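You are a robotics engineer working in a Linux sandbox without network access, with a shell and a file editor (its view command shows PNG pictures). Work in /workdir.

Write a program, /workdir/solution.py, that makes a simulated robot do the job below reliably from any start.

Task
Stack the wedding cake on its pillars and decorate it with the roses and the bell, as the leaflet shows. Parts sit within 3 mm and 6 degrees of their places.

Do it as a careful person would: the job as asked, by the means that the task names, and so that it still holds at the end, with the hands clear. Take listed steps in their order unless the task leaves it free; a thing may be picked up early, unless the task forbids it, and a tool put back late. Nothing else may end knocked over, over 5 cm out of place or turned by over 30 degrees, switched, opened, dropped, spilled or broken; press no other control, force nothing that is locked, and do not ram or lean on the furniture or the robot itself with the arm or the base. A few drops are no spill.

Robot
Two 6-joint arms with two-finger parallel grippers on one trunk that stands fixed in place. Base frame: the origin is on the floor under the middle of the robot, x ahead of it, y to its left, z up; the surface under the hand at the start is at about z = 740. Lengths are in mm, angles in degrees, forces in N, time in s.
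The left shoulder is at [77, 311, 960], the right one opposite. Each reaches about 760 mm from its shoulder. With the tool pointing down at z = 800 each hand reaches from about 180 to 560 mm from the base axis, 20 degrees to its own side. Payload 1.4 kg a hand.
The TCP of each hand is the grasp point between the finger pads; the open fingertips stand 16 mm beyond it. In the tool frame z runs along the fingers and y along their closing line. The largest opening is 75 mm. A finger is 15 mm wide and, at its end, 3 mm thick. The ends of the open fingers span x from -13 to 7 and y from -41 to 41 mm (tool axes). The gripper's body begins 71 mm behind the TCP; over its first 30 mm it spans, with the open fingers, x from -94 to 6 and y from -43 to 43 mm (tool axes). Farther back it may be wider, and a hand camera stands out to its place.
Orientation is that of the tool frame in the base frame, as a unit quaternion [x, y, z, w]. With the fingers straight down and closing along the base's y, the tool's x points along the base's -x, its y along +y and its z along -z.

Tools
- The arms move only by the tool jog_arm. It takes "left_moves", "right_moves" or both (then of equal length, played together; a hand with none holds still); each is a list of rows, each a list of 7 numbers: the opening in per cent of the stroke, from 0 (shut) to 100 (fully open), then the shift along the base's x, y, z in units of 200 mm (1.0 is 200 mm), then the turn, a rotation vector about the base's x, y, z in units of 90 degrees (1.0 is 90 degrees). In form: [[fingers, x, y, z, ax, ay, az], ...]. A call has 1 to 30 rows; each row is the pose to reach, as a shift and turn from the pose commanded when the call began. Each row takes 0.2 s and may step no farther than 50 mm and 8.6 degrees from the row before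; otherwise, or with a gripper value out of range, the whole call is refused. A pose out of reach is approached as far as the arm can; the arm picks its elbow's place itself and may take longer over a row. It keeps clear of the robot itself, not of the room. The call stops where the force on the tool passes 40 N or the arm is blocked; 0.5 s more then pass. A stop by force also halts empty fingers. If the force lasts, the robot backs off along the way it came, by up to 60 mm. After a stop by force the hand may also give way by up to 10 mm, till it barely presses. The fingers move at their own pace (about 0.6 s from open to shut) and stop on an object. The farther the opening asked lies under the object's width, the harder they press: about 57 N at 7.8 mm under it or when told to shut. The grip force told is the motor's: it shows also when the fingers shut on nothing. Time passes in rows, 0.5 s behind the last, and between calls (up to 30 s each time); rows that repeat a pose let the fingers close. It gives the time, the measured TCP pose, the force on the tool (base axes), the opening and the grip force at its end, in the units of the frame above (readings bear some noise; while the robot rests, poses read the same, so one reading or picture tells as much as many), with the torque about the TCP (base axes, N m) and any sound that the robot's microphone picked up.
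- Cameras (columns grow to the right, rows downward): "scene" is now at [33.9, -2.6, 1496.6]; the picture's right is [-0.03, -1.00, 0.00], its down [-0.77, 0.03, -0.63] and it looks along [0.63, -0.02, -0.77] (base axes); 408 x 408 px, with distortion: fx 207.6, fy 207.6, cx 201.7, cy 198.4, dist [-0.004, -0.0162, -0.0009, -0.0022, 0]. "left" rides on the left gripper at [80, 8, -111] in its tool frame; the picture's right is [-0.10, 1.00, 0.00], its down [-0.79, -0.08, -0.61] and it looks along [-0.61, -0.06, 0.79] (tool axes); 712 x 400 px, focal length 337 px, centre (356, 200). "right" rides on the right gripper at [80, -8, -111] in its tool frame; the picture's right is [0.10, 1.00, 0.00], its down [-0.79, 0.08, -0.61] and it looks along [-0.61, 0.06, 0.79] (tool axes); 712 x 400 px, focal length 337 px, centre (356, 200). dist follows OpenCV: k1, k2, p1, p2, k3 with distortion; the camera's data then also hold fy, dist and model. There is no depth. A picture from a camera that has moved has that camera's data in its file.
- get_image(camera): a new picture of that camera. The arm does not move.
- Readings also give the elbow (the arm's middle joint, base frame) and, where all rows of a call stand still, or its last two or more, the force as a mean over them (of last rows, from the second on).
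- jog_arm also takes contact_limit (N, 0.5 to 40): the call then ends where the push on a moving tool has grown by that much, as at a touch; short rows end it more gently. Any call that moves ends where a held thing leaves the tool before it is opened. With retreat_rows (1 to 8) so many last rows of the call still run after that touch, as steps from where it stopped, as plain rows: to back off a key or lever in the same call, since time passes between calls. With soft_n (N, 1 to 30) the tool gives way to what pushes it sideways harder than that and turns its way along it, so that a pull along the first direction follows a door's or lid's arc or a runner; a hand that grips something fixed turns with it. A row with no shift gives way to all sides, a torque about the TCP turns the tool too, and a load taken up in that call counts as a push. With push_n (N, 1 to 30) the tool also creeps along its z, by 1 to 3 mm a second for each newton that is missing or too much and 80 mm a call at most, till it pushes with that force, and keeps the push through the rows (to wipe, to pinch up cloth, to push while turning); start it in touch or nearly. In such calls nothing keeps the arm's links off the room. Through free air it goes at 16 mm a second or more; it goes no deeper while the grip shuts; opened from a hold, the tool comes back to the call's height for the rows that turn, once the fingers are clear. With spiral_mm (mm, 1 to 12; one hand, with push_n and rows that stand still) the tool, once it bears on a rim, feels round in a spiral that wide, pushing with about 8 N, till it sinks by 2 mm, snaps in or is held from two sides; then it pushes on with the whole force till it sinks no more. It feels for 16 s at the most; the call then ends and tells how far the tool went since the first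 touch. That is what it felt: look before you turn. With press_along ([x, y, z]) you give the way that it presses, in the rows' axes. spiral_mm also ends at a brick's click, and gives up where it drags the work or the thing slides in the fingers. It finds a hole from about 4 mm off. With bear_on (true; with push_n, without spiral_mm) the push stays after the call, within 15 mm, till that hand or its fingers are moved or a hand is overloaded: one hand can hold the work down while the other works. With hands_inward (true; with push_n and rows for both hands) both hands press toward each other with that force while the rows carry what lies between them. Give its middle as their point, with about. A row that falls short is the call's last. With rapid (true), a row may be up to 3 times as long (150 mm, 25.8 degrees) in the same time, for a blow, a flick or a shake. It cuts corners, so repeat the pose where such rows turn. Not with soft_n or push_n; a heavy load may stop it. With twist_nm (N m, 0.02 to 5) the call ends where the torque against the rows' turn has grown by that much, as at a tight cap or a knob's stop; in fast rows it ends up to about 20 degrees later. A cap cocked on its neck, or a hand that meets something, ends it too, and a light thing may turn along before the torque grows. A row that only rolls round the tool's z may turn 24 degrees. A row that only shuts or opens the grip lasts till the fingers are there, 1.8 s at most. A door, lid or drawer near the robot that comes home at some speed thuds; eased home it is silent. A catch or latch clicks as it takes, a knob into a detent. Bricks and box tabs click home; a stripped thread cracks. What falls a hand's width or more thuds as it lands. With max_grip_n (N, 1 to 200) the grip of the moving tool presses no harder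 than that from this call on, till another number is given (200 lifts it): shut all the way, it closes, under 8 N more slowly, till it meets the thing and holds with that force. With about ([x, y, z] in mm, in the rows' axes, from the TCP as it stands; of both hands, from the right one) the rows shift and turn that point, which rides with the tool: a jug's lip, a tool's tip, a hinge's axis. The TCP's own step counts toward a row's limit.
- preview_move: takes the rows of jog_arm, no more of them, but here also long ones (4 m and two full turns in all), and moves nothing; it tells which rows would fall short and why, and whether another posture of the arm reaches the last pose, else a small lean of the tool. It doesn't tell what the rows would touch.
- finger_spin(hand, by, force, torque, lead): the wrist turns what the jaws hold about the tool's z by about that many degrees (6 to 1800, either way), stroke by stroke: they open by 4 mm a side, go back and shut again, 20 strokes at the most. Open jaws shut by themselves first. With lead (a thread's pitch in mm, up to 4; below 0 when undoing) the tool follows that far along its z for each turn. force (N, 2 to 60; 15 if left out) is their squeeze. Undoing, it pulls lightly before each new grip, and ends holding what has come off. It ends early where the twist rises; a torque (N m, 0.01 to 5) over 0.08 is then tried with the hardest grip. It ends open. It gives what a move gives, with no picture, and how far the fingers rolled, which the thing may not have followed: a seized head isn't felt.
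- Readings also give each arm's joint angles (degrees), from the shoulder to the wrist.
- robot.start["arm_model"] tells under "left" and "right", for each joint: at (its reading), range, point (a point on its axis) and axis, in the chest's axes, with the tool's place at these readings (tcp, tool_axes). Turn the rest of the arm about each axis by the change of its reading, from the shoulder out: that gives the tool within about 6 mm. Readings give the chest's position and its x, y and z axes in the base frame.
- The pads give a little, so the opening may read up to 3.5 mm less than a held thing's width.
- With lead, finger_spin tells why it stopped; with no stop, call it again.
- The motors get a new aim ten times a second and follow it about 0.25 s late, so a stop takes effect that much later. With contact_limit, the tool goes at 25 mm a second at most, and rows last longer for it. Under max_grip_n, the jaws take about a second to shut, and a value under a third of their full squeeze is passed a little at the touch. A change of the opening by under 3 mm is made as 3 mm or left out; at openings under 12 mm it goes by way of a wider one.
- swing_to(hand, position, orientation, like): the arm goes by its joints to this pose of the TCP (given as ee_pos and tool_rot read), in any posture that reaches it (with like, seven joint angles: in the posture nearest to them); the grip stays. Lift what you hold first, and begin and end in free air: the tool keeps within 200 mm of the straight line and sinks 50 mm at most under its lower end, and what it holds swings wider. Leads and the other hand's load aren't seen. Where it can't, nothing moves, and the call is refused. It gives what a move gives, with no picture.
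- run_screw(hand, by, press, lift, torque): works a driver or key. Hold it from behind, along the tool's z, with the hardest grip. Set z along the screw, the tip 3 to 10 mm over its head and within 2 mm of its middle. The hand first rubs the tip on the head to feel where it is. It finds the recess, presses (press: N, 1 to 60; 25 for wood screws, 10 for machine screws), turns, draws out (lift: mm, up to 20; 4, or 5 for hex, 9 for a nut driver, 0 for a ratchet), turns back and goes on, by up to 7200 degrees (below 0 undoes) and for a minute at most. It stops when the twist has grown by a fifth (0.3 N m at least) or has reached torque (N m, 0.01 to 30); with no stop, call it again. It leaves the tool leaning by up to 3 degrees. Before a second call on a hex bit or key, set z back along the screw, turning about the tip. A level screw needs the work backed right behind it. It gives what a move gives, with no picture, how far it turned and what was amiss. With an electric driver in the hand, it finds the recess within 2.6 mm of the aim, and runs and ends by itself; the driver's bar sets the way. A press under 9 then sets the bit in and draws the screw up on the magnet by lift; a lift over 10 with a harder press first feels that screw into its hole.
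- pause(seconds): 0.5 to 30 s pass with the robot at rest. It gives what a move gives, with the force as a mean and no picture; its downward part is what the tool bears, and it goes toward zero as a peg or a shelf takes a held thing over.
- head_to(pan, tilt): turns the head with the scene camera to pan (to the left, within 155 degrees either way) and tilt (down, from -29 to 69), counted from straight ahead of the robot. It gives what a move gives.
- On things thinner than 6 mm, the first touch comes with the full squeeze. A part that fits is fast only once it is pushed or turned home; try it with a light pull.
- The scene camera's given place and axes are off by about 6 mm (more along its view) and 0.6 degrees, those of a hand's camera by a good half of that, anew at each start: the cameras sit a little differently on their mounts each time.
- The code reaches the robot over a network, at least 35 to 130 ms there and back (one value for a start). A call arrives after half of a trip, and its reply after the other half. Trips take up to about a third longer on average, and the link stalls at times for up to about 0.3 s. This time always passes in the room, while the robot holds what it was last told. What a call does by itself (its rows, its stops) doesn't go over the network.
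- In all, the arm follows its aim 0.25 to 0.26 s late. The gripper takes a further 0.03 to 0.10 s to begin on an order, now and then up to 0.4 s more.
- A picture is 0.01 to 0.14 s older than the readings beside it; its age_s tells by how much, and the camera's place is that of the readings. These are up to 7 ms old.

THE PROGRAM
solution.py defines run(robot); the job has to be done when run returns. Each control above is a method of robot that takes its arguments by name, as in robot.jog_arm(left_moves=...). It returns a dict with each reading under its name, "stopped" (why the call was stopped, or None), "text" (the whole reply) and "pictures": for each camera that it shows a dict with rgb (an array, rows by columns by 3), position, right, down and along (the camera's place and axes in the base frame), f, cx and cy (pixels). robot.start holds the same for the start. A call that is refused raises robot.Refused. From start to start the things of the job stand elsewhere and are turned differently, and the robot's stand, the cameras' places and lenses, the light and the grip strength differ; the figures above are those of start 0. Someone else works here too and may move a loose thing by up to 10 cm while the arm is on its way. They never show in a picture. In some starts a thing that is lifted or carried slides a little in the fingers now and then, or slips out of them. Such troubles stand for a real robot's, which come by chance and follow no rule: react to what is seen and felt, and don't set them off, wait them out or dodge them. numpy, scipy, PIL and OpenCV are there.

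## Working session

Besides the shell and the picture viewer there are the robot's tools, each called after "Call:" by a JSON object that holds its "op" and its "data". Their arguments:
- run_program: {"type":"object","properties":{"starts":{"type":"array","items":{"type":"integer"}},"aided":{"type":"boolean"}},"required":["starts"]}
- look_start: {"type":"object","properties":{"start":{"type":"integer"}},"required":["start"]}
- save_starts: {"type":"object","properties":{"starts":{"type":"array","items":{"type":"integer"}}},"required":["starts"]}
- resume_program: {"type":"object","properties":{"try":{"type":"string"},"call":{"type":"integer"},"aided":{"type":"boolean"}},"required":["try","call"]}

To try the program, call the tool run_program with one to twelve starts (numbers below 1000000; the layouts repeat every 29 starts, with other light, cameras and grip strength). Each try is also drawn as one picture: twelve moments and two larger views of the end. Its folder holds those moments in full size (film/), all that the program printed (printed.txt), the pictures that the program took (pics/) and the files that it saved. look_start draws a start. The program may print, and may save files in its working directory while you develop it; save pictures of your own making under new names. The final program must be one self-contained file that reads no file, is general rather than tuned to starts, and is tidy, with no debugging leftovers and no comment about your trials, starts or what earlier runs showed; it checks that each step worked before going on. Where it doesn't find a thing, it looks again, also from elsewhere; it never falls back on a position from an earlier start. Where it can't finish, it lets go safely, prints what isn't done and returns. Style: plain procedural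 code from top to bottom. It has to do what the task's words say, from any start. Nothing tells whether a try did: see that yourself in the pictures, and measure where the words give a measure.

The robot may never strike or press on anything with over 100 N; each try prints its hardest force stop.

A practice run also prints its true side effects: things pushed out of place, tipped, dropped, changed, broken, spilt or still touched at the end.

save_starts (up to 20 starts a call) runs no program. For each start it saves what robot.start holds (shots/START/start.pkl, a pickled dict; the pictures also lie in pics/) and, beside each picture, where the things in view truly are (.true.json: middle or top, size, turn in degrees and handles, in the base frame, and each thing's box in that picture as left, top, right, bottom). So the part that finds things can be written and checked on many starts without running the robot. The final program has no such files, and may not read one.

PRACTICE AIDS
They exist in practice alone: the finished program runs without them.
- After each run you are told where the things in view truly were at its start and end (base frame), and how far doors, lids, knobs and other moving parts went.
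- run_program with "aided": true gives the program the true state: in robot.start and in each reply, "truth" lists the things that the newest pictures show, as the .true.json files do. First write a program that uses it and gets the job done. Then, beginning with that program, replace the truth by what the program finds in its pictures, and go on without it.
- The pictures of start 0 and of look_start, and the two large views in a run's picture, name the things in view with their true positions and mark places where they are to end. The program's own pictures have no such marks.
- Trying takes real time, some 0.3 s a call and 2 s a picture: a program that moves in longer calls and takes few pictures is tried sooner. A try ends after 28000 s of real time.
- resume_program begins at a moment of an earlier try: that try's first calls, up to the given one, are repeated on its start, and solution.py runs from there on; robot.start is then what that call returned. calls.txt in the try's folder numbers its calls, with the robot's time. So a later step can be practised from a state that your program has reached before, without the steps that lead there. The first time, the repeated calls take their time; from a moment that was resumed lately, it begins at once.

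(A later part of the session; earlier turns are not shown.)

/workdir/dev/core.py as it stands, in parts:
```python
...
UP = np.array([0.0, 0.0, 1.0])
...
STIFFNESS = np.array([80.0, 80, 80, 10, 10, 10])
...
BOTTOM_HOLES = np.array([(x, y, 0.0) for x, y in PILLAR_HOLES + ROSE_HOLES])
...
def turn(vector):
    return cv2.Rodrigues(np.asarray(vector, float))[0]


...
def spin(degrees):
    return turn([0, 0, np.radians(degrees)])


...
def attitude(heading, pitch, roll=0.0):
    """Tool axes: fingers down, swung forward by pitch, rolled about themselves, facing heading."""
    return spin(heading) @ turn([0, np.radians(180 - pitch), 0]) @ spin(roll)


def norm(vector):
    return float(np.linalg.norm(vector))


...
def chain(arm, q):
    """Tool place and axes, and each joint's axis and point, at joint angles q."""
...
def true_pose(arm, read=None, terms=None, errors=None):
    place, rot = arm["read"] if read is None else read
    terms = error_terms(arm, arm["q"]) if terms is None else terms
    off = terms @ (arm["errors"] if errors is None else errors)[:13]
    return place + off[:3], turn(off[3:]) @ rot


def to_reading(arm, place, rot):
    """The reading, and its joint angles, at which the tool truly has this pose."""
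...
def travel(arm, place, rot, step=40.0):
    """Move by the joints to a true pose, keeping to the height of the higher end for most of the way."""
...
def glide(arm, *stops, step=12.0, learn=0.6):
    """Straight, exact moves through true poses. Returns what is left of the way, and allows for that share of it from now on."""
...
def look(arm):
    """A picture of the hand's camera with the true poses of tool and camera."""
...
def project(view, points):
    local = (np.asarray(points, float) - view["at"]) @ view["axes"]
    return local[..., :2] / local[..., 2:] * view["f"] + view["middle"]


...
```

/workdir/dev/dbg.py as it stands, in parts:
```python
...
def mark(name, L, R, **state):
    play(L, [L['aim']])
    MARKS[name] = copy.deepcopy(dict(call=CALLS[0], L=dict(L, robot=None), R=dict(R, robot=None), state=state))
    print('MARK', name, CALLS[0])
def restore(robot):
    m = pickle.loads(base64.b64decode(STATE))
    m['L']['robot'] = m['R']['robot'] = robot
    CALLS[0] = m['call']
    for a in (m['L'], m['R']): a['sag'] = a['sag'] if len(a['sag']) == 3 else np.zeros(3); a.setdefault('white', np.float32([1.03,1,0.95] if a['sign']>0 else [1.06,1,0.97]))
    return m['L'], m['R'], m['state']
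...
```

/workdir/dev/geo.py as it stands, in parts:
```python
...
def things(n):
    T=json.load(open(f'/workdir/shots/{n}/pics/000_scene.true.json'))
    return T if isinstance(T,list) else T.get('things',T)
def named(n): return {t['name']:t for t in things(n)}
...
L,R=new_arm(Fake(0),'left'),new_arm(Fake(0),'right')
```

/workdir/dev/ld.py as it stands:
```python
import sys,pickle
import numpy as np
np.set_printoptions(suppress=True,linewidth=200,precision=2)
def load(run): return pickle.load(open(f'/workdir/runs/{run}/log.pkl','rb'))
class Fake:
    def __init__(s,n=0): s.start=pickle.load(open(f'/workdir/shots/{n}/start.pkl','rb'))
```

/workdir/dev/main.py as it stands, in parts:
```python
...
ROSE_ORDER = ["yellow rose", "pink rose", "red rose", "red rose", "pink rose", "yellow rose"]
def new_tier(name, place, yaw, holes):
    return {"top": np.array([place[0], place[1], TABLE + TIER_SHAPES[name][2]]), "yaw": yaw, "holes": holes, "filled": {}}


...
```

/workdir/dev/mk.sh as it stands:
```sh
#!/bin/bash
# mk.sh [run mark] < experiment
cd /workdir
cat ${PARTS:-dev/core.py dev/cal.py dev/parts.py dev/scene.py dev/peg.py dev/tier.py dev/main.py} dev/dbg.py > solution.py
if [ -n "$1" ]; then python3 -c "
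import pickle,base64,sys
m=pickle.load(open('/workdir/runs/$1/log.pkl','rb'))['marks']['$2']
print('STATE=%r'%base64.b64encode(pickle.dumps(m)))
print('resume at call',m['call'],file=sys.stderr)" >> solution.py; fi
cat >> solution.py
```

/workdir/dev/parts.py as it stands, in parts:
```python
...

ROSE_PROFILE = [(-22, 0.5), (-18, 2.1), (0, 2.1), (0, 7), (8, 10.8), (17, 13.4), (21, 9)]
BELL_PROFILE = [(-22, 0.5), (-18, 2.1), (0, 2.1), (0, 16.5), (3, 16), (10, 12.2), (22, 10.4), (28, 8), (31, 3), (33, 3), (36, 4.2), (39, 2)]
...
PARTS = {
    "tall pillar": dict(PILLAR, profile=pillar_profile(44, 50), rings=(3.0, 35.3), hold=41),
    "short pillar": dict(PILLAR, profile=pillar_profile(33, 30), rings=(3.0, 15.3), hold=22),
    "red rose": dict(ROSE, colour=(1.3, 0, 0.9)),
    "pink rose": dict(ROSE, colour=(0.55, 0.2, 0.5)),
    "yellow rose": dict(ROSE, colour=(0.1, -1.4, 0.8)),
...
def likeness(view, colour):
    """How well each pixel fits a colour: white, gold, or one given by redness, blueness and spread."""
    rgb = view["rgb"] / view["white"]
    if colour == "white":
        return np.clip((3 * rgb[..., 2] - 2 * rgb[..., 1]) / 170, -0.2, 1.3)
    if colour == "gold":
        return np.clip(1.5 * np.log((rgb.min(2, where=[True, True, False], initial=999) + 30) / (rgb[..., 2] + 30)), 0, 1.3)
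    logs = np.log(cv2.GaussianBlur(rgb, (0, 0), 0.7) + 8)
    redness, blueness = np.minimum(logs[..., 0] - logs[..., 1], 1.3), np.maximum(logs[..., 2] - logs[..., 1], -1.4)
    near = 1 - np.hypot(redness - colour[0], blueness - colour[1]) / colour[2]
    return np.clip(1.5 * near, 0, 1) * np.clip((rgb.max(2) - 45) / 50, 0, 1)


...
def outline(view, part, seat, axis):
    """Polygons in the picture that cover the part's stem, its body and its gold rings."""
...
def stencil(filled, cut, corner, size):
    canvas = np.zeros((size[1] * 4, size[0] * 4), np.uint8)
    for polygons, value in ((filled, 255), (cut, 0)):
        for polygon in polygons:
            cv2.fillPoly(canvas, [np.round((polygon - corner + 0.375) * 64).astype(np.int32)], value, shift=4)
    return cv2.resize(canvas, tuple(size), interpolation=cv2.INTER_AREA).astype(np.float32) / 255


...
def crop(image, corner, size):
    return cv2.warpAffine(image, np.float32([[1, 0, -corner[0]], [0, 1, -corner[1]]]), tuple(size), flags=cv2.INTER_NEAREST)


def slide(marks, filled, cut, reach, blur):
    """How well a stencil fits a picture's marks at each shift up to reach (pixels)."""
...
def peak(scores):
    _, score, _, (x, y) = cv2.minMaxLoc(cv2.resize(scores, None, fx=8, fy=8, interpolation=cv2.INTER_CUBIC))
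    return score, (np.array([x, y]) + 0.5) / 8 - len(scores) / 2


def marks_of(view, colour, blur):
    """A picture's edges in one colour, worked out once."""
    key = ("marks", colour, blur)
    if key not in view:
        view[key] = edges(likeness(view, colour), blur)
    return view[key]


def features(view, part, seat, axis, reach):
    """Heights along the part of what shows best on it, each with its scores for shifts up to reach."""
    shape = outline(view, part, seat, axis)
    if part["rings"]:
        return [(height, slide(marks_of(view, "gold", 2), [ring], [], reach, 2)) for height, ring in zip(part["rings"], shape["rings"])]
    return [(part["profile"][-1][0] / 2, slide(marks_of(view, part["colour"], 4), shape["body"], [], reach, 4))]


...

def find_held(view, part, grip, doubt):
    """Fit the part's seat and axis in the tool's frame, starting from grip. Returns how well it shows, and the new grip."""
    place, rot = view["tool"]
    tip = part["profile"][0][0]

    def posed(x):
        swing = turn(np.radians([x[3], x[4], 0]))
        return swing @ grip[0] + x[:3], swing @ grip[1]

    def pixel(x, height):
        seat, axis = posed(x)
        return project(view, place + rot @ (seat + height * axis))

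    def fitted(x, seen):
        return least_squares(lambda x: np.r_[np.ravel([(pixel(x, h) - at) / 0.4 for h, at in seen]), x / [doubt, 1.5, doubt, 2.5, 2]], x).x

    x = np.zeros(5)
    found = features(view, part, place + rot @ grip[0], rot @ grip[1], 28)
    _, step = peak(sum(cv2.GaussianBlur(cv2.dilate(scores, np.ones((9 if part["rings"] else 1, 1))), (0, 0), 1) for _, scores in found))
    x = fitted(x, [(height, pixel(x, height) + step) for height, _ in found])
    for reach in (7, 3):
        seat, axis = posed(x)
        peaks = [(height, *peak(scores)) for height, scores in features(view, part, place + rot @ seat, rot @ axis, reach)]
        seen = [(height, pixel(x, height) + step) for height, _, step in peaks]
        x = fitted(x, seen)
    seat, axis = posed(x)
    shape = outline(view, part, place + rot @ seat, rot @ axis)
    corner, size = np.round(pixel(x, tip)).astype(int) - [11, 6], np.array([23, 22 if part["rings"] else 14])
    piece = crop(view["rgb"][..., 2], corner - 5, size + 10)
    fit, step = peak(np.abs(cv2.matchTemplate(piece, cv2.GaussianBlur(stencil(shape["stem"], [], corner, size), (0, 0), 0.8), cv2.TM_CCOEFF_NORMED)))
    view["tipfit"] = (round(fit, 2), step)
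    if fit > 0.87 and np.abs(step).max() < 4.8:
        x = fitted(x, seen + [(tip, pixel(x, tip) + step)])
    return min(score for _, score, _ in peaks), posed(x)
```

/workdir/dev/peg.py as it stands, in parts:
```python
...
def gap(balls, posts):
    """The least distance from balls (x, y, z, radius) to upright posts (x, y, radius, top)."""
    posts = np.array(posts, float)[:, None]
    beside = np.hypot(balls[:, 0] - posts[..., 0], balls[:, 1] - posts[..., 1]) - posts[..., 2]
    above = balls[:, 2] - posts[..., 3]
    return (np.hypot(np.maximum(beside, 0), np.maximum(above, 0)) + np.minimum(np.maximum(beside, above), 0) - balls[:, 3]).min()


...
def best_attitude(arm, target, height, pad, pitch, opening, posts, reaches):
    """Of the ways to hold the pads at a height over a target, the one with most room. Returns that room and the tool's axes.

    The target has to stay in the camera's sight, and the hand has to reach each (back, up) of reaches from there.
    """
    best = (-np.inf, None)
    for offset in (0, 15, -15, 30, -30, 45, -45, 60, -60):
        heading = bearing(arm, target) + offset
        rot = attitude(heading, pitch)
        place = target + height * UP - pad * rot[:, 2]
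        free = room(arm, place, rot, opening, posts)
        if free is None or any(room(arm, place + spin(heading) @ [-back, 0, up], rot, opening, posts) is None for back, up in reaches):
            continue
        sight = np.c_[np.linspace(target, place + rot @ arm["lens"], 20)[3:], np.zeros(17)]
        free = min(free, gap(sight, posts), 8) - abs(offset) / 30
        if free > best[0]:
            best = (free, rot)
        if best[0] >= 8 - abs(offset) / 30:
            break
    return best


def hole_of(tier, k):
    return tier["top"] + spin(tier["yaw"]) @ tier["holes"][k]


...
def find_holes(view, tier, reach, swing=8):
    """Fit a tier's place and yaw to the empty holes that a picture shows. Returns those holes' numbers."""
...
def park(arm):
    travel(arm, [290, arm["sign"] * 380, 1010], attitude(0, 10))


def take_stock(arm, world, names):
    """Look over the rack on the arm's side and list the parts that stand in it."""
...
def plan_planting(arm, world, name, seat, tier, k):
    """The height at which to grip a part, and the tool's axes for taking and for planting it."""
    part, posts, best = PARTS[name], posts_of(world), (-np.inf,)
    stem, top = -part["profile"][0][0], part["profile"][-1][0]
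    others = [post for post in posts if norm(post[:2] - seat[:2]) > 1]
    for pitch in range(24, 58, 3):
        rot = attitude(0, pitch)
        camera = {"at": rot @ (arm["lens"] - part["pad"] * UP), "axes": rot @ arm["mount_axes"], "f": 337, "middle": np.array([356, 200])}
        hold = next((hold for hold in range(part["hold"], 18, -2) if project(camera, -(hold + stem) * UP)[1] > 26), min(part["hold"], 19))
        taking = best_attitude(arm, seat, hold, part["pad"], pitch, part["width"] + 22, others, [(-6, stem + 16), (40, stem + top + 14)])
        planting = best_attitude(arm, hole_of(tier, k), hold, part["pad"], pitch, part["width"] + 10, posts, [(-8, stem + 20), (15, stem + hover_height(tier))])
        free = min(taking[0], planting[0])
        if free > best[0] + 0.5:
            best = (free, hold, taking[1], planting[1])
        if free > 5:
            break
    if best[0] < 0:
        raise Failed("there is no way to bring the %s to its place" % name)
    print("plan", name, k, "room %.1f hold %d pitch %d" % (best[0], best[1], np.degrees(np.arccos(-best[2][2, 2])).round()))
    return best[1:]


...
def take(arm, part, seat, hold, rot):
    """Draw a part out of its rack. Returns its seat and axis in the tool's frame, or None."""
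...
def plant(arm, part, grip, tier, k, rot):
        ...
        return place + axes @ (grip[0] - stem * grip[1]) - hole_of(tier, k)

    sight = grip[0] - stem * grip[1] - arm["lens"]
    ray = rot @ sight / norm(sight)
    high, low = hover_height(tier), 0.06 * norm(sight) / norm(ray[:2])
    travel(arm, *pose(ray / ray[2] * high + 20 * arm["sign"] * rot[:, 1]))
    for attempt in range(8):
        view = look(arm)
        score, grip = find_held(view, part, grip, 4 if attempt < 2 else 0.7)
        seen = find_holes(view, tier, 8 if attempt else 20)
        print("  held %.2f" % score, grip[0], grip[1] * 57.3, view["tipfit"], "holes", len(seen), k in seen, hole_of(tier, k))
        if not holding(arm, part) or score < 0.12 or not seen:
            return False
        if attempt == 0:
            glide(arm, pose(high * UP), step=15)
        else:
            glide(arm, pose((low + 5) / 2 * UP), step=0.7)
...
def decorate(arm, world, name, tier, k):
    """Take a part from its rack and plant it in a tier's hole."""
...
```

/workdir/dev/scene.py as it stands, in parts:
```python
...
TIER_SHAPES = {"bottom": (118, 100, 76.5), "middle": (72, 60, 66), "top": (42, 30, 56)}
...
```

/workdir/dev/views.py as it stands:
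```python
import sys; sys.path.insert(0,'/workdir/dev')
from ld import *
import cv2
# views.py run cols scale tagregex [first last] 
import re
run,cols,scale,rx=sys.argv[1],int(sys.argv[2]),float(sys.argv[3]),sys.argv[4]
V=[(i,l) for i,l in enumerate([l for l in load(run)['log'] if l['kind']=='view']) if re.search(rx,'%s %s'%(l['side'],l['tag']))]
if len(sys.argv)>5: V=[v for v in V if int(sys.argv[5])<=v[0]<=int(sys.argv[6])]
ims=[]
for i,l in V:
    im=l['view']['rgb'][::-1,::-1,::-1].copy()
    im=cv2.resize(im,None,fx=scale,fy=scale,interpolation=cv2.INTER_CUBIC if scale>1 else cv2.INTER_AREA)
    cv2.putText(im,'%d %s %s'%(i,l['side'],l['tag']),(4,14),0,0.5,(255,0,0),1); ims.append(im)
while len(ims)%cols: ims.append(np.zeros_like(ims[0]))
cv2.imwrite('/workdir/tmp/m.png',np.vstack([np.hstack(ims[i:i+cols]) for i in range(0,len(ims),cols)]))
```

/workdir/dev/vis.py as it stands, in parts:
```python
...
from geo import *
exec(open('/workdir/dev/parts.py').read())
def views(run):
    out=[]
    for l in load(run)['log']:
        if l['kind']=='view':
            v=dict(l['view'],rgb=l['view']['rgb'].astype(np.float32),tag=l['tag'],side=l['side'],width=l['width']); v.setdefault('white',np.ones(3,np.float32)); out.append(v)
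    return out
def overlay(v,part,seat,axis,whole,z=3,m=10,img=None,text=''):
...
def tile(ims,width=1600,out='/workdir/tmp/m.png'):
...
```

View /workdir/tmp/m.png

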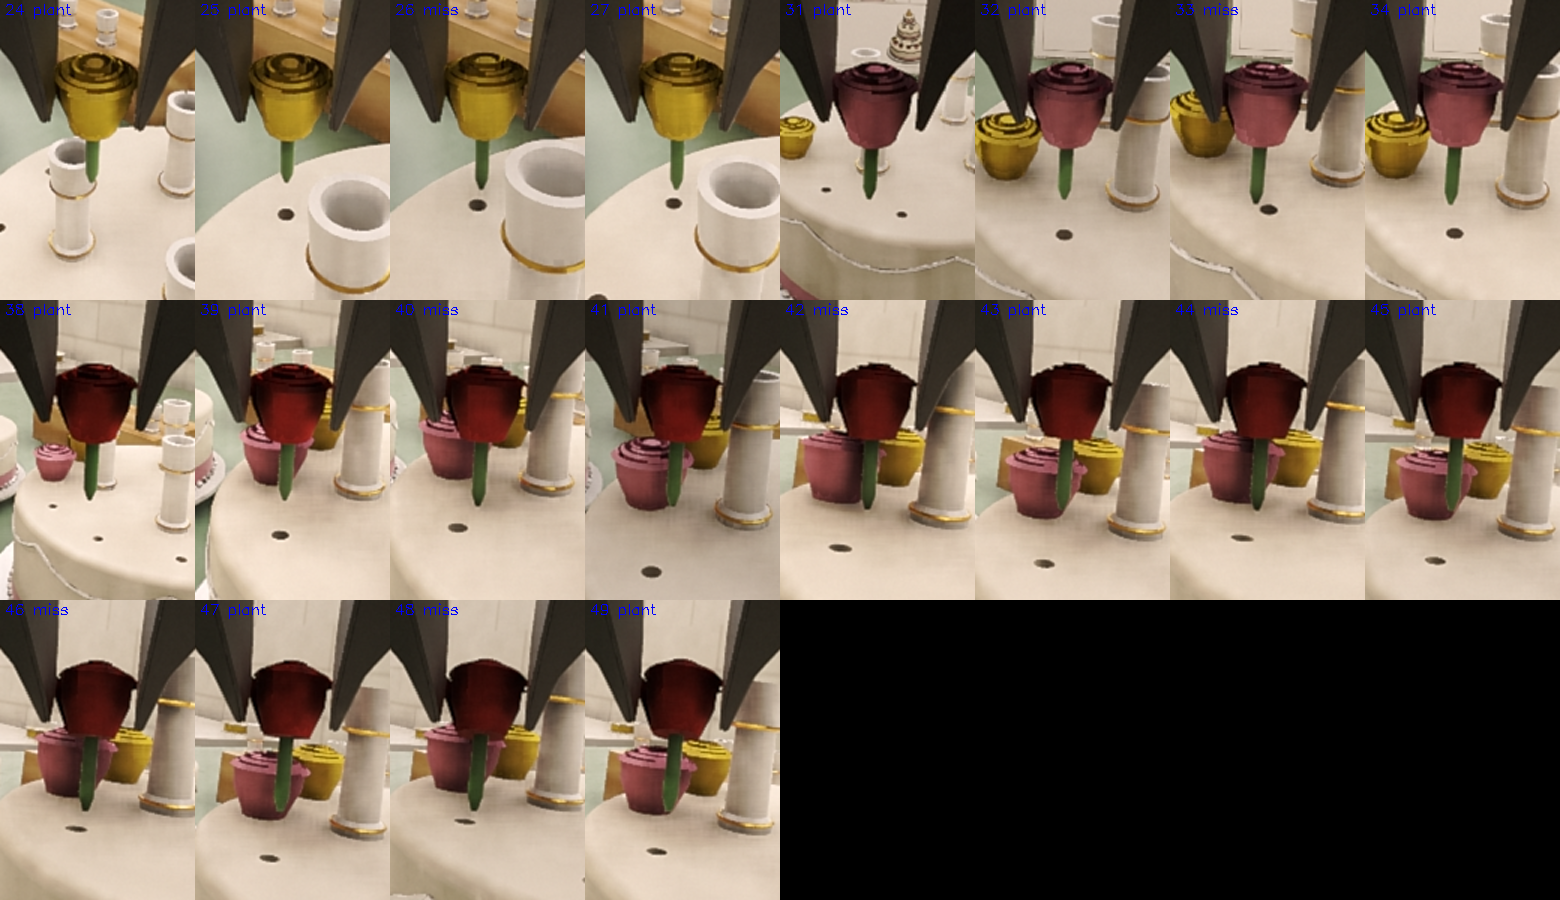

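```bash
cd /workdir; cat > tmp/a.py <<'E'
exec(open('/workdir/dev/vis.py').read())
V=views('026_start0')
print(np.degrees(R['range']).round())
for i,pts in ((25,[(348,232),(348,260)]),(32,[(352,225),(352,262)]),(39,[(352,215),(351,262),(338,258)]),(38,[(352,235),(352,215),(351,262)])):
    v=V[i]; rgb=(v['rgb']/v['white'])[::-1,::-1]
    for x,y in pts:
        c=rgb[y-1:y+2,x-1:x+2].mean((0,1)); l=np.log(c+8); print(i,c,l[0]-l[1],l[2]-l[1])
E
python3 tmp/a.py; python3 dev/views.py 026_start0 2 1 'right take' 21 23
```

```text
[[-148.  173.]
 [ -88.  118.]
 [   2.  175.]
 [ -88.   88.]
 [   2.  178.]
 [-118.  118.]]
25 [157.35 135.56  34.34] 0.14136076 -1.2209549
25 [ 85.98 104.44  66.52] -0.17938137 -0.4113698
32 [112.29  59.22  61.72] 0.5819135 0.03646326
32 [67.54 90.44 48.51] -0.264822 -0.5550685
39 [93.96 23.33 18.49] 1.1798592 -0.16785622
39 [68.06 88.78 50.43] -0.24091387 -0.5045614
39 [107.01  55.44  55.35] 0.5948405 -0.0014166832
38 [74.17 18.22 12.97] 1.1421876 -0.22360444
38 [61.43 15.22 10.09] 1.0951924 -0.24995446
38 [52.31 76.56 38.54] -0.33786297 -0.59700847
```

View /workdir/tmp/m.png

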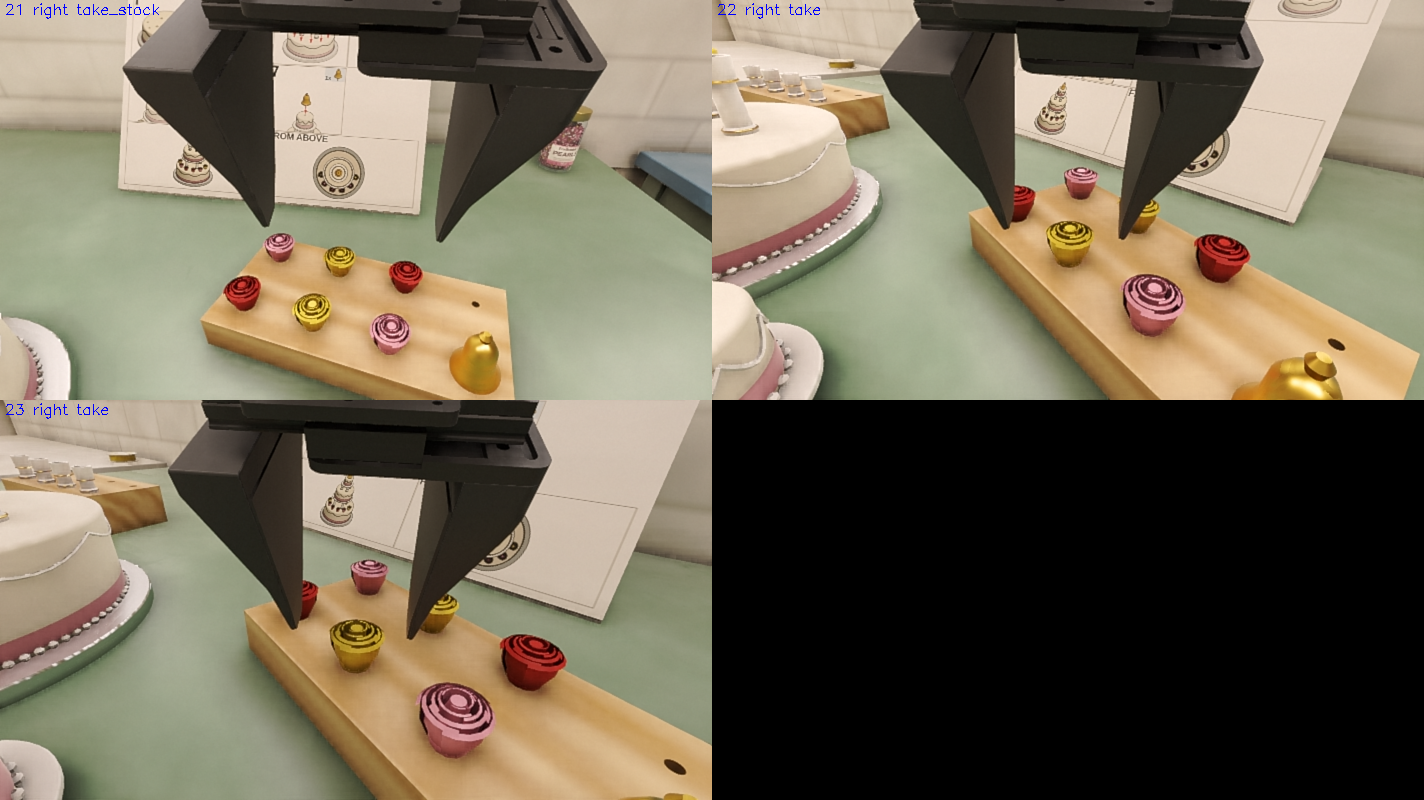

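```bash
cd /workdir; python3 - <<'E'
s=open('dev/parts.py').read()
s=s.replace('colour=(1.3, 0, 0.9)','colour=(1.3, -0.1, 0.7)').replace('colour=(0.55, 0.2, 0.5)','colour=(0.55, 0.1, 0.45)').replace('(rgb.max(2) - 45) / 50','(rgb.max(2) - 25) / 30')
s=s.replace('WOOD = ','STEM = (-0.27, -0.53, 0.4)\nWOOD = ')
s=s.replace('''    return [(part["profile"][-1][0] / 2, slide(marks_of(view, part["colour"], 4), shape["body"], [], reach, 4))]''','''    return [(part["profile"][-1][0] / 2, slide(marks_of(view, part["colour"], 4), shape["body"], [], reach, 4)),
            (part["profile"][0][0] / 2, slide(marks_of(view, STEM, 4), shape["stem"], shape["body"], reach, 4))]''')
s=s.replace('''np.ones((9 if part["rings"] else 1, 1))), (0, 0), 1) for _, scores in found))''','''np.ones((9, 1))), (0, 0), 1) for _, scores in found))''')
open('dev/parts.py','w').write(s)
s=open('dev/peg.py').read()
s=s.replace('for offset in (0, 15, -15, 30, -30, 45, -45, 60, -60):','for offset in sorted(range(-120, 121, 12), key=abs):')
s=s.replace('free = min(free, gap(sight, posts), 8) - abs(offset) / 30','free = min(free, gap(sight, posts), 8) - abs(offset) / 60').replace('best[0] >= 8 - abs(offset) / 30','best[0] >= 8 - abs(offset) / 60')
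s=s.replace('for pitch in range(24, 58, 3):','for pitch in range(6, 58, 3):').replace('if free > 5:','if free > 3:')
s=s.replace('''        planting = best_attitude(''','''        if taking[0] < 0:
            continue
        planting = best_attitude(''')
s=s.replace('''np.degrees(np.arccos(-best[2][2, 2])).round()))''','''np.degrees(np.arccos(-best[2][2, 2])).round()), [round(np.degrees(np.arctan2(-r[0, 1], r[1, 1]))) for r in best[2:]])''')
open('dev/peg.py','w').write(s)
E
cat > tmp/a.py <<'E'
exec(open('/workdir/dev/vis.py').read())
for f in ('scene','peg','main'): exec(open('/workdir/dev/%s.py'%f).read())
V=views('026_start0')
for ids,name,g in (((24,25,26,27),'yellow rose',(np.array([4.64,0,16.22]),attitude(0,24).T@UP)),((31,32,33,34),'pink rose',(np.array([7.98,0,16.88]),attitude(0,33).T@UP)),((38,39,40,41,42),'red rose',(np.array([9.37,0,16.07]),attitude(0,42).T@UP))):
    for i in ids:
        sc,g=find_held(V[i],PARTS[name],g,2); print(i,round(sc,2),g[0],g[1]*57.3,V[i]['tipfit'])
import time
for n in (0,3,7):
    T=named(n); b=T['bottom tier']; t0=time.time()
    W={'tiers':{k:new_tier(k,T[k+' tier']['centre'],T[k+' tier']['yaw']+90,BOTTOM_HOLES) for k in TIER_SHAPES},'stock':{'left':[],'right':[]}}
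    B=W['tiers']['bottom']; B['filled']={k:'tall pillar' for k in range(4)}
    rs=[np.r_[t['centre'][:2],770.] for t in things(n) if t['name']=='rose pick']
    W['stock']['right']=[('red rose',s) for s in rs]
    for k in range(6):
        plan_planting(R,W,'red rose',rs[k%len(rs)],B,4+k); B['filled'][4+k]='red rose'
    print(time.time()-t0)
E
python3 tmp/a.py
```

```text
24 0.43 [ 5.57 -1.22 16.42] [-22.78  -2.74 -52.51] (0.87, array([-0.81,  3.44]))
25 0.4 [ 5.89 -1.27 15.74] [-23.05  -2.71 -52.39] (0.95, array([-0.94,  1.69]))
26 0.38 [ 7.87 -1.6  13.25] [-27.11  -2.55 -50.41] (0.98, array([-1.31, -1.56]))
27 0.37 [ 8.31 -1.85 13.22] [-26.53  -3.78 -50.65] (0.98, array([-1.94,  2.31]))
31 0.45 [ 8.04 -0.27 18.61] [-29.79   0.36 -48.94] (0.99, array([-0.44,  0.31]))
32 0.49 [ 7.85  0.01 18.84] [-29.64   0.98 -49.03] (0.98, array([ 0.06, -0.69]))
33 0.54 [ 9.22  0.34 17.25] [-31.56   0.27 -47.82] (0.71, array([0.31, 2.69]))
34 0.52 [10.19  0.48 15.91] [-32.98   0.73 -46.86] (0.99, array([ 0.31, -0.19]))
38 0.28 [ 7.39 -0.95 17.47] [-36.77  -0.43 -43.95] (0.95, array([0.44, 0.31]))
39 0.32 [ 6.91 -0.6  19.07] [-35.13  -0.08 -45.27] (0.94, array([-0.31,  1.19]))
40 0.27 [ 9.78 -0.28 14.6 ] [-38.52   1.02 -42.41] (0.95, array([ 0.19, -0.56]))
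41 0.24 [11.54  0.03 11.81] [-40.07   3.12 -40.84] (0.48, array([1.44, 0.69]))
42 0.21 [10.38  0.29 11.82] [-39.62   3.73 -41.23] (0.72, array([ 0.69, -3.94]))
plan red rose 4 room 4.3 hold 17 pitch 9 [47, 46]
plan red rose 5 room 2.7 hold 17 pitch 6 [-6, -59]
plan red rose 6 room 4.3 hold 17 pitch 6 [8, 36]
plan red rose 7 room 3.7 hold 17 pitch 6 [29, 7]
plan red rose 8 room 2.5 hold 17 pitch 6 [-73, 48]
plan red rose 9 room 4.5 hold 17 pitch 6 [-6, 30]
5.572782278060913
plan red rose 4 room 4.5 hold 17 pitch 6 [18, 45]
plan red rose 5 room 3.2 hold 17 pitch 6 [-8, 82]
plan red rose 6 room 4.4 hold 17 pitch 6 [26, 44]
plan red rose 7 room 3.9 hold 17 pitch 6 [18, 15]
plan red rose 8 room 3.5 hold 17 pitch 15 [-8, 43]
plan red rose 9 room 4.5 hold 17 pitch 6 [26, 26]
2.1035382747650146
plan red rose 4 room 4.5 hold 17 pitch 6 [-49, 45]
plan red rose 5 room 3.4 hold 17 pitch 6 [-9, 82]
plan red rose 6 room 4.3 hold 17 pitch 6 [8, 32]
plan red rose 7 room 3.8 hold 17 pitch 6 [-44, 14]
plan red rose 8 room 3.8 hold 17 pitch 15 [47, 43]
plan red rose 9 room 4.5 hold 17 pitch 6 [-9, 26]
1.9839000701904297
```

```bash
cd /workdir; dev/mk.sh 026_start0 pillars <<'E'
def experiment(robot):
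    L,R,S=restore(robot); W=S['W']; B=W['tiers']['bottom']
    for k in range(6): decorate(R,W,ROSE_ORDER[k],B,4+k)
    park(R); mark('roses',L,R,W=W)
E
```

```text
resume at call 123
```

Call:
{"op": "resume_program", "data": {"try": "026_start0", "call": 123}}

```text
start 0: the program ran to its end; ended at 563 s after 180 calls; force stops 0; side effects: none; picture: runs/027_start0/film.png
truly, at the start (base frame, mm): bottom tier middle [407.0, -27.0, 778.0], turned -91.0 degrees; middle tier middle [357.0, 212.0, 773.0], turned -93.0 degrees; top tier middle [365.0, -219.0, 768.0], turned -110.0 degrees; bell topper middle [486.0, -406.0, 778.0], turned -105.0 degrees; tall pillar middle [593.0, 307.0, 793.0], turned -83.0 degrees; short pillar middle [539.0, 300.0, 788.0], turned -83.0 degrees; tall pillar middle [599.0, 255.0, 793.0], turned -83.0 degrees; short pillar middle [546.0, 248.0, 788.0], turned -83.0 degrees; tall pillar middle [606.0, 204.0, 793.0], turned -83.0 degrees; short pillar middle [552.0, 197.0, 788.0], turned -83.0 degrees; tall pillar middle [612.0, 152.0, 793.0], turned -83.0 degrees; short pillar middle [559.0, 145.0, 788.0], turned -83.0 degrees; rose pick middle [575.0, -306.0, 770.0], turned -105.0 degrees; rose pick middle [502.0, -348.0, 770.0], turned -105.0 degrees; rose pick middle [533.0, -232.0, 770.0], turned -105.0 degrees; rose pick middle [560.0, -364.0, 770.0], turned -105.0 degrees
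truly, at the end (base frame, mm): bottom tier middle [407.0, -27.0, 778.0], turned -91.0 degrees; middle tier middle [357.0, 212.0, 773.0], turned -93.0 degrees; top tier middle [365.0, -219.0, 768.0], turned -110.0 degrees; bell topper middle [486.0, -406.0, 778.0], turned -105.0 degrees; tall pillar middle [374.0, -59.0, 820.0], turned -135.0 degrees; short pillar middle [539.0, 300.0, 788.0], turned -83.0 degrees; tall pillar middle [375.0, 6.0, 820.0], turned -106.0 degrees; short pillar middle [546.0, 248.0, 788.0], turned -83.0 degrees; tall pillar middle [439.0, 5.0, 820.0], turned -108.0 degrees; short pillar middle [552.0, 197.0, 788.0], turned -83.0 degrees; tall pillar middle [438.0, -60.0, 820.0], turned -98.0 degrees; short pillar middle [559.0, 145.0, 788.0], turned -83.0 degrees; rose pick middle [391.0, -106.0, 817.0], turned -3.0 degrees; rose pick middle [354.0, 33.0, 817.0], turned 165.0 degrees; rose pick middle [330.0, -4.0, 817.0], turned -78.0 degrees; rose pick middle [329.0, -48.0, 817.0], turned -138.0 degrees
and 0.83 [ 531.89 -232.58  770.  ]
  took 25.5 [-0.01  0.   17.16]
  held 0.44 [ 0.23 -0.86 17.16] [ -5.11  -1.5  -57.05] (0.99, array([0.44, 2.19])) holes 4 True [332.96  -2.62 816.95]
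  held 0.37 [ 0.12 -0.54 15.45] [ -6.52  -0.32 -56.93] (0.97, array([-0.31, -1.56])) holes 4 True [332.96  -2.84 816.33]
  start [-0.34 -0.18 -0.81] touch [1.6  4.3  1.66]
  held 0.39 [-1.3  -1.47 16.97] [ -6.01   2.21 -56.94] (0.96, array([-0.19, -0.31])) holes 4 True [332.52  -2.48 816.35]
  start [ 0.5  -0.27 -0.06] touch [ -1.16  -1.11 -14.51]
  rest [ 0.69  0.57 -2.46]
  check 0.94 [0.21 0.18 0.  ]
plan red rose 7 room 3.7 hold 17 pitch 6 [41, 7]
  stand 0.79 [ 559.04 -365.59  770.  ]
  stand 0.79 [ 558.97 -366.39  770.  ]
  took 25.5 [ 0.02  0.   17.44]
  held 0.39 [ 3.39  0.74 14.31] [ -7.12  -0.44 -56.85] (0.99, array([0.31, 3.44])) holes 1 True [332.29 -46.41 816.61]
  held 0.32 [ 8.15 -0.18  6.74] [-12.55  -0.81 -55.9 ] (0.94, array([0.81, 5.31])) holes 3 True [331.34 -46.66 816.59]
  start [-2.27 -1.   -4.5 ] touch [4.68 4.71 5.43]
  held 0.33 [ 2.08  0.37 12.06] [ -6.69   0.87 -56.9 ] (0.97, array([0.19, 0.31])) holes 3 True [331.4  -46.93 815.43]
  start [ 0.18 -0.48 -0.63] touch [3.26 2.77 3.6 ]
  held 0.37 [-0.56  0.62 15.39] [ -7.17  -0.67 -56.85] (0.98, array([ 0.31, -1.69])) holes 3 True [331.37 -46.89 816.06]
  start [0.52 0.27 1.03] touch [ -1.77  -1.12 -15.45]
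  rest [-0.1  -0.47 -1.83]
  check 0.90 [ 0.63 -0.25  0.  ]
plan pink rose 8 room 4.0 hold 17 pitch 15 [41, 36]
  stand 0.75 [ 590.05 -250.93  770.  ]
  stand 0.81 [ 590.1  -251.33  770.  ]
  took 24.4 [ 2.23  0.   15.47]
  held 0.68 [ 3.56  0.23 17.62] [-13.28   1.61 -55.72] (0.98, array([0.19, 1.06])) holes 1 True [354.98 -84.41 816.47]
  held 0.52 [ 2.29  0.57 18.79] [-13.35   2.43 -55.67] (0.98, array([ 0.44, -2.81])) holes 2 True [354.04 -85.11 816.36]
  start [-0.24 -0.92  0.84] touch [ -0.44  -0.19 -15.  ]
  rest [ 0.89  0.8  -3.34]
  check 0.74 [0.62 0.45 0.  ]
plan yellow rose 9 room 4.5 hold 17 pitch 6 [-73, 30]
  stand 0.78 [ 574.84 -303.06  770.  ]
  stand 0.79 [ 574.6  -302.98  770.  ]
  took 25.8 [ 0.28 -0.   17.65]
  held 0.52 [-0.68 -0.99 19.77] [ -4.21   0.77 -57.14] (0.9, array([0.06, 0.31])) holes 1 True [ 393.43 -105.42  816.37]
  held 0.48 [-0.77 -0.86 19.74] [ -4.42   0.98 -57.12] (0.98, array([-0.31, -0.69])) holes 1 True [ 392.94 -105.74  816.36]
  start [ 0.05  0.33 -0.64] touch [ -0.21  -0.59 -15.26]
  rest [ 0.37  0.28 -0.42]
  check 0.74 [0.28 0.4  0.  ]
MARK roses 303
```

```bash
cd /workdir; grep -v "stand\|stock" runs/027_start0/printed.txt | head -18 | cut -c1-150; cat > tmp/a.py <<'E'
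exec(open('/workdir/dev/vis.py').read())
import re
txt=open('runs/027_start0/printed.txt').read()
V=[v for v in views('027_start0') if v['tag']=='plant']
ims=[];name=None
for l in txt.split('\n'):
    if l.startswith('plan'): name=' '.join(l.split()[1:3])
    if 'held' in l:
        a=[np.array(x.split(),float) for x in re.findall(r'\[([^\],]*)\]',l)[:2]]; v=V[len(ims)]; p,r=v['tool']
        ims.append(overlay(v,PARTS[name],p+r@a[0],r@(a[1]/57.3),True,z=2,m=14,text=str(len(ims))))
tile(ims,1500)
E
python3 tmp/a.py
```

```text
plan yellow rose 4 room 4.1 hold 17 pitch 9 [-59, 34]
  took 24.9 [ 1.95 -0.   18.67]
  held 0.49 [ 2.64 -0.57 17.61] [ -9.57   2.08 -56.46] (0.66, array([1.31, 5.31])) holes 3 True [396.21  53.1  817.09]
  held 0.46 [ 3.04  0.03 17.09] [ -8.56   2.6  -56.6 ] (0.96, array([0.44, 2.31])) holes 2 True [396.23  52.4  816.11]
  start [-1.27  0.21  0.11] touch [3.1  2.78 1.94]
  held 0.55 [ 1.26 -0.13 18.58] [ -8.99   2.7  -56.53] (0.98, array([-0.19,  0.44])) holes 2 True [396.33  52.39 815.85]
  start [-0.32 -0.25 -1.07] touch [ 2.47  3.16 -0.07]
  held 0.55 [ 1.04 -0.37 18.09] [ -9.58   3.48 -56.39] (0.98, array([-0.44,  0.19])) holes 2 True [396.2   52.89 815.91]
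  start [-0.1   0.17 -0.21] touch [2.56 1.96 0.03]
  held 0.54 [ 1.05 -0.28 17.75] [-10.69   3.48 -56.19] (0.98, array([0.44, 1.06])) holes 2 True [397.57  51.86 816.28]
  start [-0.39 -1.26 -3.31] touch [ -1.92  -1.65 -17.41]
  rest [ 0.36 -0.72 -0.27]
  check 0.75 [0.02 0.12 0.  ]
plan pink rose 5 room 2.7 hold 17 pitch 6 [30, -60]
  took 24.9 [ 0.41 -0.   17.93]
  held 0.54 [ 0.96 -0.03 18.4 ] [ -5.87   1.31 -56.98] (0.99, array([-0.44, -0.81])) holes 1 True [356.84  34.25 816.28]
  held 0.49 [ 2.05 -0.38 17.12] [ -6.5    0.74 -56.92] (0.98, array([0.31, 1.69])) holes 3 True [356.41  34.91 816.44]
  start [ 0.63  0.01 -0.68] touch [ -0.88   0.85 -15.79]
```

View /workdir/tmp/m.png

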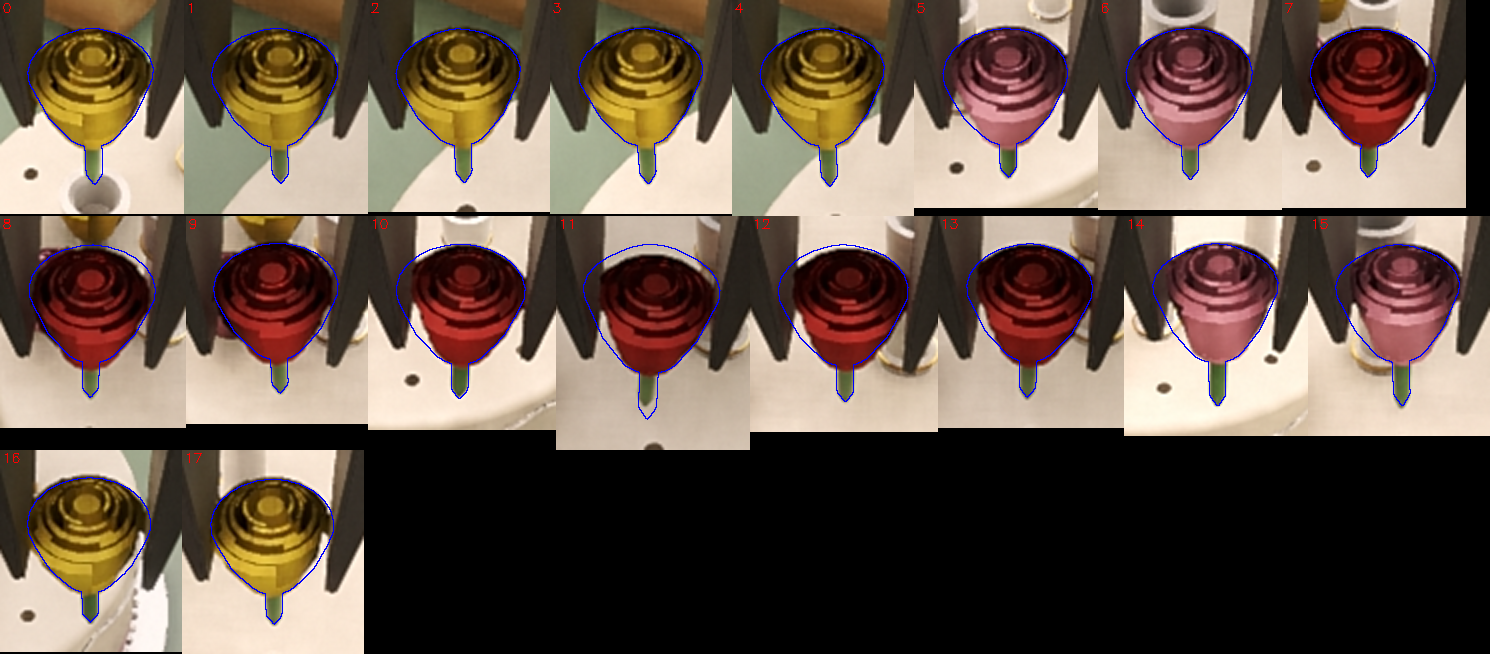

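```bash
cd /workdir; python3 - <<'E'
s=open('dev/parts.py').read()
s=s.replace('ROSE_PROFILE = [(-22, 0.5), (-18, 2.1), (0, 2.1), (0, 7), (8, 10.8), (17, 13.4), (21, 9)]','ROSE_PROFILE = [(-22, 0.5), (-18, 2.1), (0, 2.1), (0, 7.6), (8, 10.6), (17, 12.8), (21, 8.5)]')
a=s.index('def find_held(')
s=s[:a]+'''def find_held(view, part, grip, doubt):
    """Fit the part's seat and axis in the tool's frame, starting from grip. Returns how well it shows, and the new grip.

    Its distance from the camera may change by about doubt (mm).
    """
    place, rot = view["tool"]
    tip = part["profile"][0][0]
    sight = grip[0] + tip * grip[1] - rot.T @ (view["at"] - place)
    sight /= norm(sight)
    across = np.array([[sight[2], 0, -sight[0]], [0, 1, 0], sight])

    def posed(x):
        swing = turn(np.radians([x[3], x[4], 0]))
        return swing @ grip[0] + x[:3] @ across, swing @ grip[1]

    def pixel(x, height):
        seat, axis = posed(x)
        return project(view, place + rot @ (seat + height * axis))

    def fitted(x, seen):
        return least_squares(lambda x: np.r_[np.ravel([(pixel(x, h) - at) / error for h, at, error in seen]), x / [2, 1.5, doubt, 1.5, 2.5]], x).x

    x, error = np.zeros(5), 0.4 if part["rings"] else 2.5
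    found = features(view, part, place + rot @ grip[0], rot @ grip[1], 28)
    _, step = peak(sum(cv2.GaussianBlur(cv2.dilate(scores, np.ones((9, 1))), (0, 0), 1) for _, scores in found))
    x = fitted(x, [(height, pixel(x, height) + step, error) for height, _ in found])
    for reach in (7, 3):
        seat, axis = posed(x)
        peaks = [(height, *peak(scores)) for height, scores in features(view, part, place + rot @ seat, rot @ axis, reach)]
        seen = [(height, pixel(x, height) + step, error) for height, _, step in peaks]
        x = fitted(x, seen)
    seat, axis = posed(x)
    shape = outline(view, part, place + rot @ seat, rot @ axis)
    corner, size = np.round(pixel(x, tip)).astype(int) - [11, 6], np.array([23, 22 if part["rings"] else 14])
    piece = crop(view["rgb"][..., 2], corner - 8, size + 16)
    fit, step = peak(-cv2.matchTemplate(piece, cv2.GaussianBlur(stencil(shape["stem"], [], corner, size), (0, 0), 0.8), cv2.TM_CCOEFF_NORMED))
    view["tipfit"] = (round(fit, 2), step)
    if fit > 0.85 and np.abs(step).max() < 7.5:
        x = fitted(x, seen + [(tip, pixel(x, tip) + step, 0.3)])
    return min(score for _, score, _ in peaks), posed(x)
'''
open('dev/parts.py','w').write(s)
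s=open('dev/peg.py').read()
s=s.replace('4 if attempt < 2 else 0.7','4 if part["rings"] and attempt < 2 else 0.3')
open('dev/peg.py','w').write(s)
E
dev/mk.sh 026_start0 pillars <<'E'
def experiment(robot):
    L,R,S=restore(robot); W=S['W']; B=W['tiers']['bottom']; arm=R; name='red rose'; part=PARTS[name]; k=7
    take_stock(R,W,[o for o in PARTS if PARTS[o]['rack']==770])
    seat=[s for n,s in W['stock']['right'] if n==name][0]
    hold,taking,rot=plan_planting(arm,W,name,seat,B,k)
    grip=take(arm,part,seat,hold,taking); stem=22
    def pose(offset):
        axes = turn(np.cross(rot @ grip[1], UP)) @ rot
        return hole_of(B, k) + offset - axes @ (grip[0] - stem * grip[1]), axes
    def tip():
        p,r=true_pose(arm); return p+r@(grip[0]-stem*grip[1])-hole_of(B,k)
    travel(arm,*pose(64*UP))
    _,_,ax,pts=chain(arm,to_reading(arm,*pose(0*UP))[2]); J=np.cross(ax,hole_of(B,k)-pts).T; C=J/STIFFNESS@J.T; sk=C[:2,2]/C[2,2]; print('skid',sk,'mm/N',C[2,2]/1000)
    F=spin(np.degrees(np.arctan2(sk[1],sk[0])))
    for f,s in ((0,0),(-1,0),(-2,0),(-3,0),(-4.5,0),(1,0),(2,0),(-1,1),(-1,-1),(-1,2),(-1,-2),(-3,1.5),(-3,-1.5)):
        o=F@[f,s,0]
        glide(arm,pose(28*UP+o),learn=0); glide(arm,pose(17*UP+o),step=4)
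        v=look(arm); sc,grip=find_held(v,part,grip,.3); find_holes(v,B,8)
        glide(arm,pose(11*UP+o),step=.7); glide(arm,pose(5*UP+o),step=.7); a=tip()@F
        glide(arm,pose(-7*UP+o),step=.7,learn=0); t=tip()@F
        if t[2]<-3: glide(arm,pose(-13*UP+o),step=2,learn=0)
        print((f,s),'start',a,'touch',t,'end',tip()@F,grip[0],round(grip[1][0]*57.3,1),v['tipfit'][0],hole_of(B,k))
E
```

```text
resume at call 123
```

Call:
{"op": "resume_program", "data": {"try": "026_start0", "call": 123}}

```text
start 0: the program ran to its end; ended at 411 s after 95 calls; force stops 0; side effects: wc rose2 is still touched; picture: runs/028_start0/film.png
truly, at the start (base frame, mm): bottom tier middle [407.0, -27.0, 778.0], turned -91.0 degrees; middle tier middle [357.0, 212.0, 773.0], turned -93.0 degrees; top tier middle [365.0, -219.0, 768.0], turned -110.0 degrees; bell topper middle [486.0, -406.0, 778.0], turned -105.0 degrees; tall pillar middle [593.0, 307.0, 793.0], turned -83.0 degrees; short pillar middle [539.0, 300.0, 788.0], turned -83.0 degrees; tall pillar middle [599.0, 255.0, 793.0], turned -83.0 degrees; short pillar middle [546.0, 248.0, 788.0], turned -83.0 degrees; tall pillar middle [606.0, 204.0, 793.0], turned -83.0 degrees; short pillar middle [552.0, 197.0, 788.0], turned -83.0 degrees; tall pillar middle [612.0, 152.0, 793.0], turned -83.0 degrees; short pillar middle [559.0, 145.0, 788.0], turned -83.0 degrees; rose pick middle [575.0, -306.0, 770.0], turned -105.0 degrees; rose pick middle [502.0, -348.0, 770.0], turned -105.0 degrees; rose pick middle [533.0, -232.0, 770.0], turned -105.0 degrees; rose pick middle [560.0, -364.0, 770.0], turned -105.0 degrees
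truly, at the end (base frame, mm): bottom tier middle [406.0, -27.0, 778.0], turned -91.0 degrees; middle tier middle [357.0, 212.0, 773.0], turned -93.0 degrees; top tier middle [365.0, -219.0, 768.0], turned -110.0 degrees; tall pillar middle [373.0, -58.0, 820.0], turned -127.0 degrees; short pillar middle [539.0, 300.0, 788.0], turned -83.0 degrees; tall pillar middle [373.0, 6.0, 820.0], turned -106.0 degrees; short pillar middle [546.0, 248.0, 788.0], turned -83.0 degrees; tall pillar middle [438.0, 5.0, 820.0], turned -106.0 degrees; short pillar middle [552.0, 197.0, 788.0], turned -83.0 degrees; tall pillar middle [437.0, -60.0, 820.0], turned -98.0 degrees; short pillar middle [559.0, 145.0, 788.0], turned -83.0 degrees; rose pick middle [327.0, -51.0, 839.0], turned -130.0 degrees; rose pick middle [591.0, -248.0, 770.0], turned -105.0 degrees; rose rack middle [538.0, -327.0, 755.0], turned -105.0 degrees; pillar rack middle [576.0, 226.0, 765.0], turned -83.0 degrees
stock [('red r', [533.0, -234.0], 0.86), ('red r', [560.0, -364.0], 0.85), ('yello', [518.0, -291.0], 0.79), ('yello', [574.0, -306.0], 0.78), ('pink ', [590.0, -249.0], 0.77), ('pink ', [503.0, -349.0], 0.75), ('bell', [487.0, -407.0], 0.65)]
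plan red rose 7 room 3.9 hold 17 pitch 6 [32, 7]
  stand 0.86 [ 533.36 -233.46  770.  ]
  stand 0.86 [ 533.36 -233.86  770.  ]
  took 25.2 [-0.55  0.   15.9 ]
skid [0.35 0.48] mm/N 2.193636143572908
(0, 0) start [-0.58 -0.47  4.09] touch [ 2.75 -0.17  0.32] end [ 2.75 -0.17  0.32] [ 0.38 -0.32 16.23] -7.0 0.98 [331.76 -47.13 816.56]
(-1, 0) start [-0.13 -0.32  5.42] touch [ 2.29 -0.1   0.49] end [ 2.29 -0.1   0.49] [-0.78 -0.5  15.56] -7.2 0.97 [330.83 -46.29 816.46]
(-2, 0) start [-2.21 -0.89  4.71] touch [2.72 1.82 0.7 ] end [2.72 1.82 0.7 ] [-1.67 -0.96 15.13] -6.6 0.97 [330.98 -46.92 816.39]
(-3, 0) start [-3.59  0.07  5.13] touch [-1.48  0.53 -5.42] end [ -1.8    0.37 -10.46] [-2.82 -3.37 14.68] -4.2 0.98 [330.96 -46.98 816.24]
(-4.5, 0) start [-4.56  0.34  4.89] touch [-1.93 -0.22 -6.59] end [ -2.3    0.17 -11.62] [-2.94 -3.17 14.56] -4.0 0.98 [330.84 -46.77 816.69]
(1, 0) start [1.88 0.24 4.9 ] touch [ 4.32  0.95 -0.58] end [ 4.32  0.95 -0.58] [-3.17 -3.24 14.39] -3.7 0.97 [330.85 -47.3  816.42]
(2, 0) start [1.54 0.   4.94] touch [ 6.4   0.84 -0.36] end [ 6.4   0.84 -0.36] [-3.59 -3.82 14.09] -3.0 0.98 [330.34 -46.69 816.53]
(-1, 1) start [-1.27  0.49  3.85] touch [-0.17  0.77 -6.07] end [-0.54  1.51 -8.66] [-4.26 -3.81 13.7 ] -2.1 0.79 [330.44 -46.66 816.5 ]
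(-1, -1) start [ 0.18 -1.37  5.82] touch [ 2.98  0.15 -1.68] end [ 2.98  0.15 -1.68] [-3.97 -3.61 13.82] -2.2 0.76 [330.3  -46.45 816.45]
(-1, 2) start [-1.27  2.07  5.16] touch [ 0.81  1.95 -5.87] end [ 1.25  3.14 -6.87] [-4.79 -4.28 13.32] -1.4 0.47 [330.37 -46.76 816.49]
(-1, -2) start [-0.76 -2.36  5.06] touch [ 1.28 -1.45 -1.96] end [ 1.28 -1.45 -1.96] [-4.94 -4.61 13.18] -0.7 0.54 [330.54 -46.89 816.49]
(-3, 1.5) start [-3.31  1.88  5.38] touch [ 0.07  2.07 -2.82] end [ 0.07  2.07 -2.82] [-5.7  -4.93 12.73] 1.0 0.7 [330.56 -46.92 816.45]
(-3, -1.5) start [-3.08 -1.66  4.3 ] touch [-1.18 -0.75 -2.62] end [-1.18 -0.75 -2.62] [-6.42 -5.17 12.25] 2.7 0.72 [330.24 -46.76 816.53]
```

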